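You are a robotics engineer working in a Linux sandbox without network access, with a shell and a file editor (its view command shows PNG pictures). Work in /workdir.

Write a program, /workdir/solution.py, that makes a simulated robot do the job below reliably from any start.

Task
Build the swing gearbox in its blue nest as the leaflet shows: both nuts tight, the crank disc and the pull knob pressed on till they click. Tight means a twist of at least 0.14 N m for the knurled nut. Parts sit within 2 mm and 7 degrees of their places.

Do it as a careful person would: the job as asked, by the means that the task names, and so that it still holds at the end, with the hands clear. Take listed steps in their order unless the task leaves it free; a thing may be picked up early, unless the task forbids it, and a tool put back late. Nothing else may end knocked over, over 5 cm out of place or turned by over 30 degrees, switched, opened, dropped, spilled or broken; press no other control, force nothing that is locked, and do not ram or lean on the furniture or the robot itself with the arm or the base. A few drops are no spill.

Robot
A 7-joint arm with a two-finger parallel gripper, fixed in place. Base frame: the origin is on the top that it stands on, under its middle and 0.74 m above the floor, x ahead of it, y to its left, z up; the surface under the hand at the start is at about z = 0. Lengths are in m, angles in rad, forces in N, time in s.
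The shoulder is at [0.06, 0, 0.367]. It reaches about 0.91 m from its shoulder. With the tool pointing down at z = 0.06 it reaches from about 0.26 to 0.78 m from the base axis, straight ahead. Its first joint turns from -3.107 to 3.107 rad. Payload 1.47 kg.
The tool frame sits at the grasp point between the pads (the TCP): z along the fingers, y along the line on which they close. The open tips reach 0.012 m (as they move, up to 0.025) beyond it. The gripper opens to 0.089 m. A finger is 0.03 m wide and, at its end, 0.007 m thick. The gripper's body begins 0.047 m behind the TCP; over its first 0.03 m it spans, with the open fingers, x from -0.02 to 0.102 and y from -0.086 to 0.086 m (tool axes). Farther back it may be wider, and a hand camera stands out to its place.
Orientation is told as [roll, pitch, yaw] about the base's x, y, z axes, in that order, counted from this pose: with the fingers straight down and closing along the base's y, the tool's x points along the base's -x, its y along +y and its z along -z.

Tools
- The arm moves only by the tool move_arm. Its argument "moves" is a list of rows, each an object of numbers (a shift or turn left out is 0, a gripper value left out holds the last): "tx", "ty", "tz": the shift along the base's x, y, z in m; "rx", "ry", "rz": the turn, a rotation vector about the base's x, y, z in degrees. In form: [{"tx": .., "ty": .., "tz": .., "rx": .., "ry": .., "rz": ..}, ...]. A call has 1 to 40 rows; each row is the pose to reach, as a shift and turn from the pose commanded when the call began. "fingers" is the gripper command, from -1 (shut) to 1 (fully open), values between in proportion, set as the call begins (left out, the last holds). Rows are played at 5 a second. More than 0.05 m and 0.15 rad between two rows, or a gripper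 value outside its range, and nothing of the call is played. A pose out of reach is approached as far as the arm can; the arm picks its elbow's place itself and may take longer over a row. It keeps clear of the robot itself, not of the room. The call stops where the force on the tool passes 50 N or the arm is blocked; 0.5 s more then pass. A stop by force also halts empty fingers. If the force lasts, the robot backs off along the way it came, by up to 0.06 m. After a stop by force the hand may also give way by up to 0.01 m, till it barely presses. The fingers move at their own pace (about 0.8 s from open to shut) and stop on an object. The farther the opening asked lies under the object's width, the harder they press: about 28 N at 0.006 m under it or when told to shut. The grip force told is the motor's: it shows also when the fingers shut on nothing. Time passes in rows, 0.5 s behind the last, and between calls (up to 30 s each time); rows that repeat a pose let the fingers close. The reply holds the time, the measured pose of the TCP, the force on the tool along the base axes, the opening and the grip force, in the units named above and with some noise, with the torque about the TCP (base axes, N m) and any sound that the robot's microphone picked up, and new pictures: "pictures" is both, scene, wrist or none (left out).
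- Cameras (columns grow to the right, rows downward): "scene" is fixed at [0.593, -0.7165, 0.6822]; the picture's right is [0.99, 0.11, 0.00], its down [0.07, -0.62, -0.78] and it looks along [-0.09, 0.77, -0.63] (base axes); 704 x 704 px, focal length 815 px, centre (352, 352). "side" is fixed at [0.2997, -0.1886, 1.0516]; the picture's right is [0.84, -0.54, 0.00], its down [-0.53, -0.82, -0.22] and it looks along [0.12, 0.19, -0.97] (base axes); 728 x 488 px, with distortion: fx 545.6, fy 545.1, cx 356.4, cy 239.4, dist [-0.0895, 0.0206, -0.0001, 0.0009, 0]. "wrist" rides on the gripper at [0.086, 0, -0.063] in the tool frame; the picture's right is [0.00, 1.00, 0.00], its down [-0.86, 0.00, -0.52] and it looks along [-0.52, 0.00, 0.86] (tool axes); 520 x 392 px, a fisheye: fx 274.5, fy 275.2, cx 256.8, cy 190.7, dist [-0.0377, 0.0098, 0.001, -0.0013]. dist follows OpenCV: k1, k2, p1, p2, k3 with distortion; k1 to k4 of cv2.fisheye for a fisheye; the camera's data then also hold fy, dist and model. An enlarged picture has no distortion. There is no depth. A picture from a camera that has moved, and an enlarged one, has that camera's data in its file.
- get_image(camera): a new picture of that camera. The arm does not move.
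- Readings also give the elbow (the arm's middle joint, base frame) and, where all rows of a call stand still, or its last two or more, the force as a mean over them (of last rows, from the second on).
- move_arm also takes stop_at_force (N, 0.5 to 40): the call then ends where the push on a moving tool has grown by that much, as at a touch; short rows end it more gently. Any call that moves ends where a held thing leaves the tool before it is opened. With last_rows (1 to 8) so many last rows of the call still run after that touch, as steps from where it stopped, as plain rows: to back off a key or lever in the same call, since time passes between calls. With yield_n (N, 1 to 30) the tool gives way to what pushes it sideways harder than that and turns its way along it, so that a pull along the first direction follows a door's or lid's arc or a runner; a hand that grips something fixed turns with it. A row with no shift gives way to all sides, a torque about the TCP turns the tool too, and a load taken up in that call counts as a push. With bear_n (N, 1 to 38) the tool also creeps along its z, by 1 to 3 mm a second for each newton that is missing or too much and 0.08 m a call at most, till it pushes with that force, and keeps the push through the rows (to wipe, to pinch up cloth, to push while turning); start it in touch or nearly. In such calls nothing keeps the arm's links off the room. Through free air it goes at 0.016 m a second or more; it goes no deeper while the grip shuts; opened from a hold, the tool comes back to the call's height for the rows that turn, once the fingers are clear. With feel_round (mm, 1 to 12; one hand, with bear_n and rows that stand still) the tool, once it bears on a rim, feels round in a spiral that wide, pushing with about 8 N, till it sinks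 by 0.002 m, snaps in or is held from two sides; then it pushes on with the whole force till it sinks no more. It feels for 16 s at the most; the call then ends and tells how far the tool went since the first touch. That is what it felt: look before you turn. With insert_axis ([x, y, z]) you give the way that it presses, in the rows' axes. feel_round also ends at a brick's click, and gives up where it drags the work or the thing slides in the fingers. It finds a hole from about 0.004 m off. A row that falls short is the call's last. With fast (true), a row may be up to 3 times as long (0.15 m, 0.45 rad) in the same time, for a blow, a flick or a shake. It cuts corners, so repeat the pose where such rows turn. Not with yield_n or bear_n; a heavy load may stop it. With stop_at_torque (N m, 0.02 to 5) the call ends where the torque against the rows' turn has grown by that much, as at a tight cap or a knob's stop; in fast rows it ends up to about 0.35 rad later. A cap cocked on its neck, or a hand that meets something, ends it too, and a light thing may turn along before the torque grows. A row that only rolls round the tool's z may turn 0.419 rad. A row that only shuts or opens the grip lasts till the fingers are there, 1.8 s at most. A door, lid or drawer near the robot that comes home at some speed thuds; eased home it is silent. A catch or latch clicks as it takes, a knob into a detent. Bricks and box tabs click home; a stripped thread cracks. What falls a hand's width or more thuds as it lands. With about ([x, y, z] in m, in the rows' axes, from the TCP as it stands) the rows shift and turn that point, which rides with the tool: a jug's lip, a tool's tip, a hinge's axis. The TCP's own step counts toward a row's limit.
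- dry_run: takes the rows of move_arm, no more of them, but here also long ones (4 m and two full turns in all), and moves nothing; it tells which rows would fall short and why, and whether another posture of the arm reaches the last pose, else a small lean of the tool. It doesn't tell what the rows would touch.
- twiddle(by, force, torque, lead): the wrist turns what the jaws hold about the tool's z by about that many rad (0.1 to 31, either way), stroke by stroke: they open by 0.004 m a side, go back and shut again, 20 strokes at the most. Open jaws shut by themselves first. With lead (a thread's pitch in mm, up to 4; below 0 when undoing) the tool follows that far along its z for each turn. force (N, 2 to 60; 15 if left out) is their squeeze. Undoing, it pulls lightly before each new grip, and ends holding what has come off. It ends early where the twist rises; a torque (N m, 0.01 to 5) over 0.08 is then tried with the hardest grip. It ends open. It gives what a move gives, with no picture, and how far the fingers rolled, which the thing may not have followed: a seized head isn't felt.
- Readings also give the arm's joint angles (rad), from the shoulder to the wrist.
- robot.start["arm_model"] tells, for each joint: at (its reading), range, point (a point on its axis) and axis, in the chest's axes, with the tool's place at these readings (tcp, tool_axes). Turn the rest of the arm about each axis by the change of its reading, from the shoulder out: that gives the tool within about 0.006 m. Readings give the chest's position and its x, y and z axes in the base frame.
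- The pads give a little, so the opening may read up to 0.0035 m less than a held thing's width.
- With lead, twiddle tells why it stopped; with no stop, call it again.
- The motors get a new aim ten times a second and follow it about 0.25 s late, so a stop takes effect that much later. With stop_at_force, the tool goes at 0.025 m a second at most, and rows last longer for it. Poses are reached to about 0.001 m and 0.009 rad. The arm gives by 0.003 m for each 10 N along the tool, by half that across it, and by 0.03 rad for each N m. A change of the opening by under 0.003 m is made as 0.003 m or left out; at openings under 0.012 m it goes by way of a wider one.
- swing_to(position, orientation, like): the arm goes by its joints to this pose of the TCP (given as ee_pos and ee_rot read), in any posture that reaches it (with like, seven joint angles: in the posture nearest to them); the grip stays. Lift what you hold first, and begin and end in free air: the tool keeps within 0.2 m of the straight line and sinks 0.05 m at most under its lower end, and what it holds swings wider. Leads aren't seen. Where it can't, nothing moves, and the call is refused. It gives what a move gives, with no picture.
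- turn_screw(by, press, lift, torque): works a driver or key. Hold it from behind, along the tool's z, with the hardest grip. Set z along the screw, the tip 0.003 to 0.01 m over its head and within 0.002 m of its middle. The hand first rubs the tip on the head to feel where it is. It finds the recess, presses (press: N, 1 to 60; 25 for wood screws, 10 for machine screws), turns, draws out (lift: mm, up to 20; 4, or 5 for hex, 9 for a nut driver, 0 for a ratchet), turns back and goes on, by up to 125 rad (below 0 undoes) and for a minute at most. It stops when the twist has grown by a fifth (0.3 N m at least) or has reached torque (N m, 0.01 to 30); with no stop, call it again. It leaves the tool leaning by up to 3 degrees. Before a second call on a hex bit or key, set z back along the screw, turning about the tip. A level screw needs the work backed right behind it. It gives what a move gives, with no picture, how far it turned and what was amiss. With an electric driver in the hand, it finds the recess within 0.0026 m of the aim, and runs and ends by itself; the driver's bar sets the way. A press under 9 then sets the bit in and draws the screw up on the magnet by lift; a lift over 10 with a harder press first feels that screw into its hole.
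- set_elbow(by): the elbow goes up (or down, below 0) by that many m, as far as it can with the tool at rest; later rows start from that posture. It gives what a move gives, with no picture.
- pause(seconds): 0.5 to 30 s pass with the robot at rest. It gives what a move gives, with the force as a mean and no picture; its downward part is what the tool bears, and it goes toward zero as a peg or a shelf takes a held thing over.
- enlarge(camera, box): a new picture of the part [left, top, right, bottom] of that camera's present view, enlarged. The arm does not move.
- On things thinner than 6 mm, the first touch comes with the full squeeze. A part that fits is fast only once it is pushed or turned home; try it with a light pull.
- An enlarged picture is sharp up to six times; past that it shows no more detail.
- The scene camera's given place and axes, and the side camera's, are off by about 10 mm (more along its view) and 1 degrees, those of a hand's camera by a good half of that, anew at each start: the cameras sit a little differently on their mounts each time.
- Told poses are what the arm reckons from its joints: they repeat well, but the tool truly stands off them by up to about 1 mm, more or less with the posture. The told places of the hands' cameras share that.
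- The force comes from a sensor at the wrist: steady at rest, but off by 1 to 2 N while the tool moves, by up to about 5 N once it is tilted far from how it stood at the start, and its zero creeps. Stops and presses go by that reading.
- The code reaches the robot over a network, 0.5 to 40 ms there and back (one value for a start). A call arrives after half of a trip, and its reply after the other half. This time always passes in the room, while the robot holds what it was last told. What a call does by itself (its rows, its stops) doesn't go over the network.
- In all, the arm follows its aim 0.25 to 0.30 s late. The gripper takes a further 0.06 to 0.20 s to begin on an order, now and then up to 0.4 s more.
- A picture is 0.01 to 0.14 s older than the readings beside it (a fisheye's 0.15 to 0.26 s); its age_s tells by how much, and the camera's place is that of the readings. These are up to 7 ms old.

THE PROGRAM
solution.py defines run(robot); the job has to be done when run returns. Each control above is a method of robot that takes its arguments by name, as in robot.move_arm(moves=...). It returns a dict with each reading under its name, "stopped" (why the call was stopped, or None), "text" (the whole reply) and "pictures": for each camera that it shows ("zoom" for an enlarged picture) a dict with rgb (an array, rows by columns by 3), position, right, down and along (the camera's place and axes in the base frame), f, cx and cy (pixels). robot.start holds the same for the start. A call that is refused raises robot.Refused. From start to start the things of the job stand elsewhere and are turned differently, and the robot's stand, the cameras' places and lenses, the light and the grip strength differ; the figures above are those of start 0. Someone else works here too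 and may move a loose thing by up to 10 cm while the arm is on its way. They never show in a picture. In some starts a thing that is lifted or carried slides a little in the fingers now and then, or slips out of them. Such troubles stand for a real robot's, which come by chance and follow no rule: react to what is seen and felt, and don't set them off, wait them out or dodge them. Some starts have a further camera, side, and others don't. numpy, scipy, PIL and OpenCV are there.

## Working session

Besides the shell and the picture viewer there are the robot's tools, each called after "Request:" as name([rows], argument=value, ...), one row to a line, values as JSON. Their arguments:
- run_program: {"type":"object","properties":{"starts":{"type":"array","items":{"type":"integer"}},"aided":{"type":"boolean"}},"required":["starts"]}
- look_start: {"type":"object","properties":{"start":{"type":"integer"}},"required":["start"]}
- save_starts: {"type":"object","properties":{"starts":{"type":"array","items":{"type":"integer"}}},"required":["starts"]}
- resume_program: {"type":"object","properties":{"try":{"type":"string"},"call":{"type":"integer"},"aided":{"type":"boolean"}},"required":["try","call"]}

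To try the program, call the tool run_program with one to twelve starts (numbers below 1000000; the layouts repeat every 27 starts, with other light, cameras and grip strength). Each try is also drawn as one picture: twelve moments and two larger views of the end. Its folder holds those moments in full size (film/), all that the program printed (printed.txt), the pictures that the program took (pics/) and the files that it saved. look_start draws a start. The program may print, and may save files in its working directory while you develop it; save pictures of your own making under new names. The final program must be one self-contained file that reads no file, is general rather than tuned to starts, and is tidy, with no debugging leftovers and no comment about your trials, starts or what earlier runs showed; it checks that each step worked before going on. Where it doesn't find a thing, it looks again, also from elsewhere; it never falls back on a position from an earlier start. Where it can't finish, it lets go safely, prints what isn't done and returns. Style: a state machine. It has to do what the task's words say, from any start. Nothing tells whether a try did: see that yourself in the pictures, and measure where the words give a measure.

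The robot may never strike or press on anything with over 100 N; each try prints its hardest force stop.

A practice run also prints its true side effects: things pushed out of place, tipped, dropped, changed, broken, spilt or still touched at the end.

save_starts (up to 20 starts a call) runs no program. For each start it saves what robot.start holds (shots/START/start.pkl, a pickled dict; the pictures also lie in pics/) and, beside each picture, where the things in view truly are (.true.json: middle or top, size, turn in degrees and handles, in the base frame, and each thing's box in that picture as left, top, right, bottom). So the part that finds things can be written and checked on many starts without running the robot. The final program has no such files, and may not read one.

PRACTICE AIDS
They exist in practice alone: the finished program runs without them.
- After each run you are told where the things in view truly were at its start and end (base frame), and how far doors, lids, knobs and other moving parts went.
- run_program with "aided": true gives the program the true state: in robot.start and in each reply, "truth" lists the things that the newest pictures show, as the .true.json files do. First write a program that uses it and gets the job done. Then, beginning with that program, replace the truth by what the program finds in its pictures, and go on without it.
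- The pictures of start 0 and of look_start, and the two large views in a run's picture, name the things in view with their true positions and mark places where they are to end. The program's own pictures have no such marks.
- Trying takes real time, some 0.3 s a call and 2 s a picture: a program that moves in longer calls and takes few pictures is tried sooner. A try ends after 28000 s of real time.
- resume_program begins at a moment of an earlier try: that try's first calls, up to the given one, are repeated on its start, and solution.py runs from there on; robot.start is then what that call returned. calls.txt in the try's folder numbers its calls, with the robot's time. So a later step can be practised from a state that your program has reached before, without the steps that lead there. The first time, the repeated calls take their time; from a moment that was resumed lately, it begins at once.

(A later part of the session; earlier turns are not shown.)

View /workdir/view/a.png

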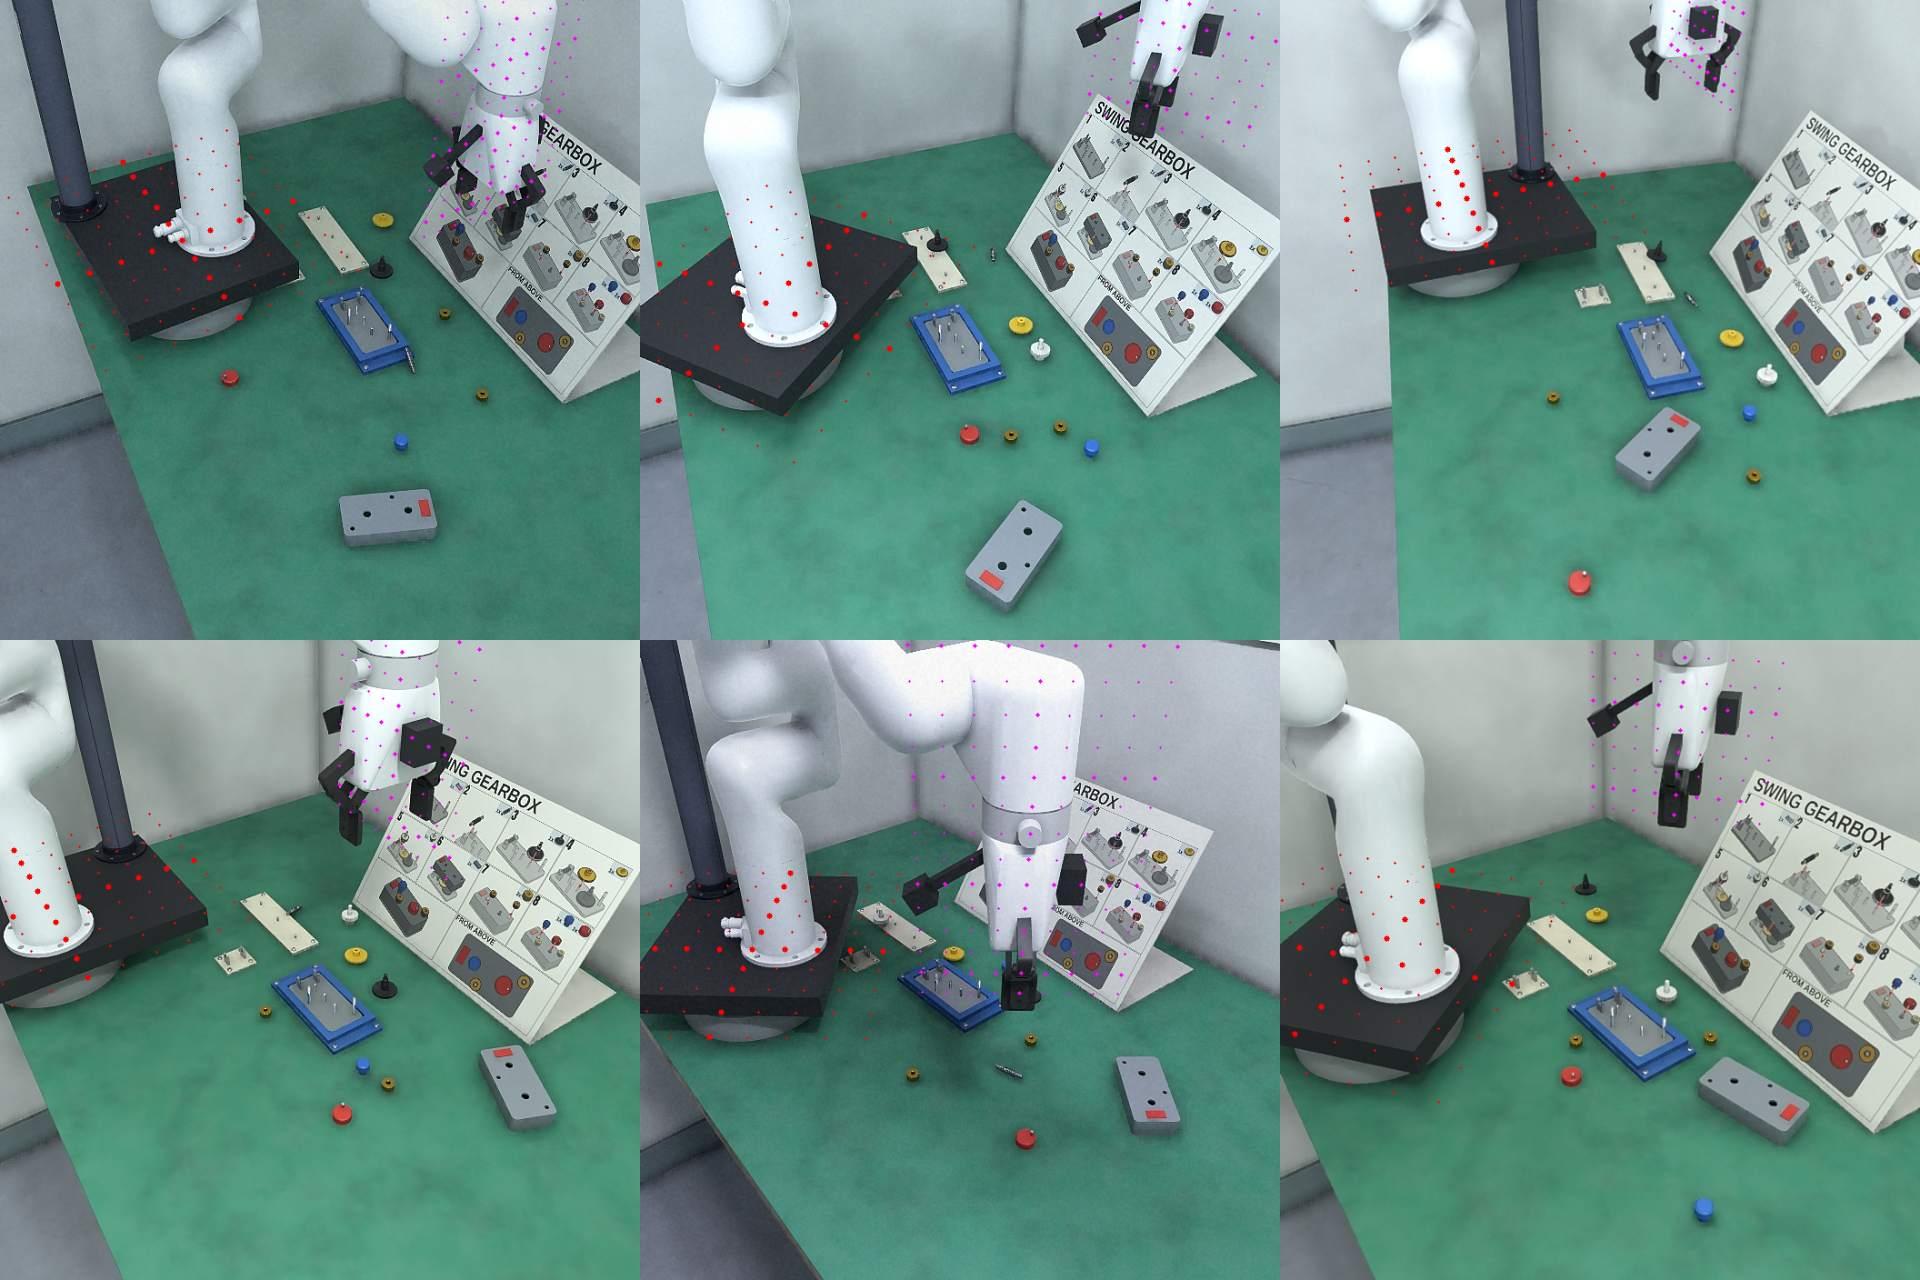

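```bash
cd /workdir; ls; ls dev runs; cat dev/base.py
```

```text
dev
mont.py
pics
runs
shots
solution.py
start0
view
dev:
ba0.py
base.py
colstat.py
delta007.npy
e1.py
e2.py
e3.py
e4.py
layouts.py
lg.py
pr.sh

runs:
002_start1
004_start4
005_start3
006_start3
007_start3
008_start23
009_start0
import numpy as np, cv2, pickle, time
from scipy.spatial.transform import Rotation as Rot
DOWN=np.diag([-1.,1.,-1.])
def wrap(a): return (a+np.pi)%(2*np.pi)-np.pi
def rz(a): return Rot.from_rotvec([0,0,a]).as_matrix()
def ry(a): return Rot.from_rotvec([0,a,0]).as_matrix()
def rx(a): return Rot.from_rotvec([a,0,0]).as_matrix()
def down(yaw): return rz(yaw)@DOWN
def rpy_of(R): return Rot.from_matrix(R@DOWN.T).as_euler('xyz')
def R_of(rpy): return Rot.from_euler('xyz',rpy).as_matrix()@DOWN
class Kin:
    def __init__(s,start):
        m=start['arm_model']; s.at=np.array(m['at']); s.rng=np.array(m['range'])
        c=np.array(start['chest position'])
        s.pt=np.array(m['point'])+c; s.ax=np.array(m['axis']); s.ax/=np.linalg.norm(s.ax,axis=1)[:,None]
        s.tcp=np.array(m['tcp'])+c; s.R=np.array(m['tool_axes']).T
    def fk(s,q):
        R=np.eye(3); t=np.zeros(3); P=[];A=[]
        for i in range(7):
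            P.append(R@s.pt[i]+t); A.append(R@s.ax[i])
            Q=Rot.from_rotvec(s.ax[i]*(q[i]-s.at[i])).as_matrix()
            t=R@(s.pt[i]-Q@s.pt[i])+t; R=R@Q
        return R@s.tcp+t,R@s.R,np.array(P),np.array(A)
    def ik(s,p,R):
        az=np.arctan2(p[1],p[0]-0.06); yaw=rpy_of(R)[2]
        q=np.array([az,0.2,0,1.9,0,1.0,wrap(az-yaw+np.pi)])
        free=[0,1,3,4,5,6]
        for _ in range(100):
            x,Q,P,A=s.fk(q)
            e=np.r_[p-x,0.3*Rot.from_matrix(R@Q.T).as_rotvec()]
            if np.linalg.norm(e)<1e-4: return q
            J=np.vstack([np.cross(A,x-P).T,0.3*A.T])[:,free]
            d=J.T@np.linalg.solve(J@J.T+1e-4*np.eye(6),e)
            q[free]+=d*min(1,0.3/np.abs(d).max())
        return None
class Arm:
    def __init__(s,robot):
        s.r=robot; s.kin=Kin(robot.start); s.log=[]; s.note('start',robot.start); s.sync()
    def note(s,name,r,tag=''):
        s.last=r
        if 'ee_pos' in r:
            s.p=np.array(r['ee_pos']); s.R=R_of(r['ee_rot']); s.q=np.array(r['joint angles']); s.state=r
        s.log.append((name,tag,{k:v for k,v in r.items()}))
        return r
    def sync(s): s.cp=s.p.copy(); s.cR=s.R.copy()
    def show(s,tag=''):
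        r=s.state
        print(len(s.log)-1,tag,'t',r['clock'],'p',r['ee_pos'],'rot',r['ee_rot'],'err',np.round((s.p-s.cp)*1e3,1),'F',r['wrist_force'],'T',r['ft_torque'],'o',r['opening'],r['gripper_force'],'q',r['joint angles'],r['stopped'],{k:v for k,v in r.items() if k not in('clock','ee_pos','ee_rot','wrist_force','ft_torque','opening','gripper_force','joint angles','stopped','text','pictures','truth','elbow','chest position','chest axes','arm_model')})
    def rows(s,poses):
        out=[]
        for p,R in poses:
            d=p-s.cp; w=np.degrees(Rot.from_matrix(R@s.cR.T).as_rotvec())
            out.append(dict(zip(('tx','ty','tz','rx','ry','rz'),map(float,np.r_[d,w]))))
        return out
    def play(s,poses,**kw):
        r=s.note('move',s.r.move_arm(moves=s.rows(poses),**kw))
        s.cp,s.cR=poses[-1][0].copy(),poses[-1][1].copy()
        s.show(str(kw))
        if r['stopped'] or 'bear_n' in kw: s.sync()
        return r
    def line(s,p,R=None,step=0.04,turn=0.14,hold=0,**kw):
        p=np.array(p,float); R=s.cR if R is None else R
        w=Rot.from_matrix(R@s.cR.T).as_rotvec()
        n=max(1,int(np.ceil(max(np.linalg.norm(p-s.cp)/step,np.linalg.norm(w)/turn))))
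        poses=[(s.cp+(p-s.cp)*k/n,Rot.from_rotvec(w*k/n).as_matrix()@s.cR) for k in range(1,n+1)]
        poses+=[poses[-1]]*hold
        for i in range(0,len(poses),40):
            r=s.play(poses[i:i+40],**kw)
            if r['stopped']: break
        return r
    def swing(s,p,R):
        q=s.kin.ik(np.array(p,float),R)
        r=s.note('swing',s.r.swing_to(position=list(map(float,p)),orientation=list(map(float,rpy_of(R))),like=list(map(float,q))))
        s.cp=np.array(p,float); s.cR=R.copy(); s.show('swing '+str(np.round(q,2)))
        return r
    def grip(s,width,hold=5):
        return s.play([(s.cp,s.cR)]*hold,fingers=float(np.clip(2*width/0.089-1,-1,1)))
    def image(s,cam='wrist',tag=''):
        return s.note('image',s.r.get_image(camera=cam),tag)['pictures'][cam]
    def zoom(s,box,cam='wrist',tag=''):
        r=s.r.enlarge(camera=cam,box=[float(b) for b in box])
        r=dict(r); r['pose']=(s.p.copy(),s.R.copy(),s.q.copy())
        return s.note('zoom',r,tag)['pictures']['zoom']
    def save(s): pickle.dump(s.log,open('log.pkl','wb'))
def project(c,X):
    X=np.atleast_2d(X)-c['position']
    v=np.stack([X@c['right'],X@c['down'],X@c['along']],-1)
    if c.get('model')=='fisheye':
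        r=np.hypot(v[:,0],v[:,1]); th=np.arctan2(r,v[:,2]); k=c['dist']
        s=th*(1+k[0]*th**2+k[1]*th**4+k[2]*th**6+k[3]*th**8)/np.maximum(r,1e-9)
        return np.stack([c['f']*s*v[:,0]+c['cx'],c['fy']*s*v[:,1]+c['cy']],-1)
    return np.stack([c['f']*v[:,0]/v[:,2]+c['cx'],c.get('fy',c['f'])*v[:,1]/v[:,2]+c['cy']],-1)
def tip(o): return 0.059098+np.sqrt(0.055**2-(o/2-0.008997)**2)+0.061-0.15
def zoom_at(a,w,X,half,tag):
    u=project(w,X)[0]; d=np.linalg.norm(X-w['position'])
    h=min(195,max(43,half/d*275))
    u=np.clip(u,[h,h],[520-h,392-h])
    return a.zoom([u[0]-h,u[1]-h,u[0]+h,u[1]+h],tag=tag)
```

```bash
cd /workdir; cat dev/e4.py; cat dev/lg.py; cat dev/layouts.py; cat dev/pr.sh; cat mont.py
```

```text
def truth(a,name,near=None):
    L=[t for t in a.last.get('truth',[]) if t['name']==name]
    if near is not None: L.sort(key=lambda t:np.linalg.norm(np.array(t['centre'][:2])-near[:2]))
    return L[0] if L else None
def near_yaw(a,y,p,sym=np.pi):
    az=np.arctan2(p[1],p[0]-0.06)
    c=[y+k*sym for k in range(int(round(2*np.pi/sym)))]
    return min(c,key=lambda v:abs(wrap(v-az-np.pi/2)))
def pick(a,name,p,yaw,w,tipz,open_by=0.012,yawoff=None):
    for k in range(3):
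        R=down(yaw)
        a.line(np.r_[a.cp[:2],0.12]); a.line(np.r_[p[:2],0.1],R,fingers=2*min(0.089,w+open_by)/0.089-1,hold=1)
        im=a.image(tag='pre '+name); t=truth(a,name,p); print(t)
        q=np.array(t['centre'])
        if yawoff is not None: yaw=near_yaw(a,np.radians(t['yaw'])+yawoff,q)
        if np.linalg.norm(q[:2]-p[:2])<0.003: break
        p=q
    R=down(yaw)
    z=tipz+tip(w)
    a.line(np.r_[q[:2],z+0.02],R); a.line(np.r_[q[:2],z],stop_at_force=4)
    a.play([(a.cp,a.cR)]*4,fingers=-1)
    a.line(a.cp+[0,0,0.06],hold=1)
    im=a.image(tag='held '+name); print(truth(a,name,p))
    zoom_at(a,im,a.p+a.R@[0,0,0.025],0.03 if w<0.05 else 0.06,'held '+name)
    return z,yaw
def put(a,name,X,yaw,zseat,zfree,w):
    R=down(yaw)
    a.line(np.r_[X[:2],zfree+0.03],R); a.line(np.r_[X[:2],zfree+0.005],hold=2)
    im=a.image(tag='hover '+name); print(truth(a,name,X),truth(a,'gearbox plate'))
    zoom_at(a,im,np.r_[PL[:2],0.02],0.08,'hover plate')
    zoom_at(a,im,a.p+a.R@[0,0,0.032],0.03 if w<0.05 else 0.06,'hover '+name)
    a.line(np.r_[X[:2],zseat-0.002],stop_at_force=3,step=0.003)
    print('ABOVE SEAT',a.p[2]-zseat)
    if a.p[2]-zseat>0.0015:
        r=a.play([(a.cp,a.cR)]*3,bear_n=8,feel_round=3); print(r['text'])
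        print('ABOVE SEAT',a.p[2]-zseat)
    a.play([(a.cp,a.cR)]*3,fingers=2*(w+0.007)/0.089-1)
    a.line(np.r_[a.cp[:2],0.11],hold=1)
    im=a.image(tag='after '+name); print(truth(a,name,X),truth(a,'gearbox plate'))
    zoom_at(a,im,np.r_[PL[:2],0.02],0.07,'after '+name)
PL=np.zeros(3)

def brief(r):
    print('   >>',[l for l in r['text'].split('\n') if not l.startswith(('chest','elbow','joint','ee_','clock','wrist_f'))])
def nut(a,p,X,py):
    z,yaw=pick(a,'knurled nut',p,py+np.pi/2+0.3,0.017,0.005)
    R=down(py+np.pi/2+0.3)
    a.line(np.r_[X[:2],z+0.08],R); a.line(np.r_[X[:2],z+0.054],hold=2)
    im=a.image(tag='hover nut'); print(truth(a,'knurled nut',X))
    zoom_at(a,im,np.r_[PL[:2],0.03],0.08,'hover plate')
    zoom_at(a,im,a.p+a.R@[0,0,0.028],0.03,'hover nut')
    a.line(np.r_[X[:2],z+0.040],stop_at_force=3,step=0.003)
    print('NUT BOTTOM',a.p[2]-z)
    if a.p[2]-z>0.0465:
        r=a.play([(a.cp,a.cR)]*3,bear_n=6,feel_round=2); brief(r)
        print('NUT BOTTOM',a.p[2]-z)
    for k in range(4):
        r=a.note('tw',a.r.twiddle(by=20,force=15,torque=0.18,lead=0.8)); a.sync(); a.show('twiddle'); brief(r)
        print('NUT BOTTOM',a.p[2]-z)
        im=a.image(tag='tw'); print(truth(a,'knurled nut',X))
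        zoom_at(a,im,a.p+a.R@[0,0,0.028],0.03,'tw')
        if r['stopped']: break
    a.line(np.r_[a.cp[:2],0.12])
def cap(a,name,p,X,yaw,w,tz):
    z,_=pick(a,name,p,yaw,w,tz)
    a.line(np.r_[X[:2],z+0.08],down(yaw)); a.line(np.r_[X[:2],z+0.057],hold=2)
    im=a.image(tag='hover '+name); print(truth(a,name,X))
    zoom_at(a,im,np.r_[PL[:2],0.03],0.08,'hover plate')
    zoom_at(a,im,a.p+a.R@[0,0,0.028],0.03,'hover '+name)
    r=a.line(np.r_[X[:2],z+0.038],stop_at_force=3,step=0.003); brief(r)
    print('BOTTOM',a.p[2]-z)
    for f in (6,12,20,30):
        r=a.play([(a.cp,a.cR)]*8,bear_n=f); brief(r)
        print('BOTTOM',a.p[2]-z)
        im=a.image(tag='press'); print(truth(a,name,X))
    zoom_at(a,im,a.p+a.R@[0,0,0.028],0.03,'pressed '+name)
    a.play([(a.cp,a.cR)]*3,fingers=2*(w+0.007)/0.089-1)
    a.line(np.r_[a.cp[:2],0.11],hold=1)
    im=a.image(tag='after '+name); print(truth(a,name,X))
    zoom_at(a,im,np.r_[PL[:2],0.04],0.07,'after '+name)
def run(robot):
    a=Arm(robot)
    S={'crank gear':[0.134,0.306],'idler gear':[0.558,0.048],'worm gear':[0.378,0.227],'steel worm':[0.496,-0.132],'gearbox cover':[0.619,-0.117],'crank disc':[0.452,-0.078],'pull knob':[0.516,-0.295]}
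    try:
        a.swing([0.42,-0.05,0.25],down(1.0)); a.image(); 
        T={t['name']:t for t in a.last['truth']}
        pl=T['gearbox plate']; PL[:]=pl['centre']; py=np.radians(pl['yaw'])
        at=lambda x,y: PL+rz(py)@[x/1e3,y/1e3,0]
        P=lambda n: np.array(T[n]['centre']) if n in T else np.r_[S[n],0]
        z,yaw=pick(a,'steel worm',P('steel worm'),1.5,0.042,0.0008,yawoff=0)
        put(a,'steel worm',at(-44.5,0),near_yaw(a,py,PL),z+0.0245,z+0.034,0.042)
        for n,x,w,tz,o in [('crank gear',26,0.012,0.0065,1.2),('idler gear',0,0.012,0.011,0),('worm gear',-26,0.009,0.0205,0.2)]:
            z,yaw=pick(a,n,P(n),py+np.pi/2+o,w,tz)
            put(a,n,at(x,0),py+np.pi/2,z+0.014,z+0.032,w)
        t=T['gearbox cover']
        z,yaw=pick(a,'gearbox cover',P('gearbox cover'),1.0,0.058,0.008,yawoff=0,open_by=0.02)
        t=truth(a,'gearbox cover') or t
        y2=py+np.round(wrap(yaw-np.radians(t['yaw']))/np.pi)*np.pi
        put(a,'gearbox cover',at(0,0),y2,z+0.014,z+0.053,0.058)
        nut(a,np.array([0.6,-0.188,0]),at(-9,-21.3),py)
        nut(a,np.array([0.758,-0.168,0]),at(47,19),py)
        cap(a,'pull knob',P('pull knob'),at(-26,0),py+np.radians(130),0.019,0.009)
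        cap(a,'crank disc',P('crank disc'),at(26,0),py+np.radians(42),0.025,0.0015)
    finally:
        a.save()
import pickle,cv2,numpy as np,sys
sys.path.insert(0,'/workdir')
from mont import mont
def load(run):
    import glob
    return pickle.load(open(glob.glob(f'/workdir/runs/{run}_*')[0]+'/log.pkl','rb'))
def zooms(L,tag=None):
    return [(i,t,r['pictures']['zoom'],r['pose']) for i,(n,t,r) in enumerate(L) if n=='zoom' and (tag is None or t==tag)]
def bgr(c): return c['rgb'][:,:,::-1].copy()
from scipy.spatial.transform import Rotation as Rot
def cam(c,d):
    C=np.array([c['right'],c['down'],c['along']]).T
    C2=C@Rot.from_rotvec(d[3:]).as_matrix()
    o=dict(c); o['position']=c['position']+C@d[:3]; o['right'],o['down'],o['along']=C2.T
    return o
def rect(c,O,U,V,ur,vr,k=14,grid=5):
    from dev.base import project
    u=np.arange(ur[0]*k,ur[1]*k)/k; v=np.arange(vr[1]*k,vr[0]*k,-1)/k
    uu,vv=np.meshgrid(u,v)
    X=np.array(O)+1e-3*(uu[...,None]*np.array(U)+vv[...,None]*np.array(V))
    m=project(c,X.reshape(-1,3)).reshape(uu.shape+(2,)).astype(np.float32)
    im=cv2.remap(bgr(c),m[...,0],m[...,1],cv2.INTER_CUBIC)
    im=(255*(im/255.)**0.7).astype(np.uint8)
    o=im.copy()
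    for a in range(int(np.ceil(ur[0])),int(ur[1])+1):
        x=int((a-ur[0])*k)
        if a%grid==0: cv2.line(o,(x,0),(x,im.shape[0]),(255,0,255),1); cv2.putText(im,str(a),(x+2,12),0,0.45,(255,255,255),1); cv2.putText(o,str(a),(x+2,12),0,0.45,(255,255,255),1)
    for a in range(int(np.ceil(vr[0])),int(vr[1])+1):
        y=int((vr[1]-a)*k)
        if a%grid==0: cv2.line(o,(0,y),(im.shape[1],y),(255,0,255),1); cv2.putText(im,str(a),(2,y-2),0,0.45,(255,255,255),1); cv2.putText(o,str(a),(2,y-2),0,0.45,(255,255,255),1)
    return cv2.addWeighted(im,0.55,o,0.45,0)
import json,numpy as np,glob,pickle
from dev.base import rz
LAY={}
for s in range(40):
    T=LAY.setdefault(s%27,{})
    for c in ['scene','side','wrist']:
        try: j=json.load(open(f'/workdir/shots/{s}/pics/000_{c}.true.json'))
        except: continue
        for t in j['things']:
            n=t['name']
            if n=='knurled nut':
                if n in T and np.linalg.norm(np.array(T[n]['centre'])-t['centre'])>0.01: n='knurled nut2'
            T.setdefault(n,t)
if __name__=='__main__':
  for s,T in LAY.items():
    o=f'{s:2d} '
    if 'gearbox leaflet' in T:
        l=T['gearbox leaflet']; R=rz(np.radians(l['yaw'])); c=np.array(l['centre'])
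        for n,t in sorted(T.items()):
            d=R.T@(np.array(t['centre'])-c)*1e3
            if n=='gearbox plate': o=o[:3]+f"PL({d[0]:.0f},{d[1]:.0f},{t['yaw']-l['yaw']:.0f}) "+o[3:]
            elif n!='gearbox leaflet' and abs(d[0])<330 and d[1]>-190: o+=f"{n}({d[0]:.0f},{d[1]:.0f}) "
        o+=' robot '+str(np.round((R.T@(np.array([0.06,0,0])-c))[:2]*1e3))
    print(o)
sed -e 's/"joints allow[^]]*\]//; s/, .stops so far[^}]*}//; s/.stopped in row [0-9]*.: ".*//; s/the force on the tool changed by as much as was asked.*got/FORCE/; s/.size.: \[[^]]*\], //g; s/ q \[[^]]*\]//; s/ T \[[^]]*\]//; s/None//' /workdir/runs/$1_*/printed.txt | cut -c1-${2:-230}
import pickle,cv2,numpy as np,json,sys
def mont(ims,cols,sz):
    out=[]
    for im in ims:
        out.append(cv2.resize(im,sz,interpolation=cv2.INTER_AREA))
    while len(out)%cols: out.append(np.zeros_like(out[0]))
    return np.vstack([np.hstack(out[i:i+cols]) for i in range(0,len(out),cols)])
if __name__=='__main__':
  for k,rng in enumerate([range(0,9),range(9,18),range(18,27)]):
    ims=[]
    for s in rng:
        d=pickle.load(open(f'shots/{s}/start.pkl','rb'))
        im=d['pictures']['scene']['rgb'][:,:,::-1].copy()
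        cv2.putText(im,str(s),(10,40),0,1.3,(0,0,255),3)
        ims.append(im)
    cv2.imwrite(f'view/m{k}.png',mont(ims,3,(600,600)))
```

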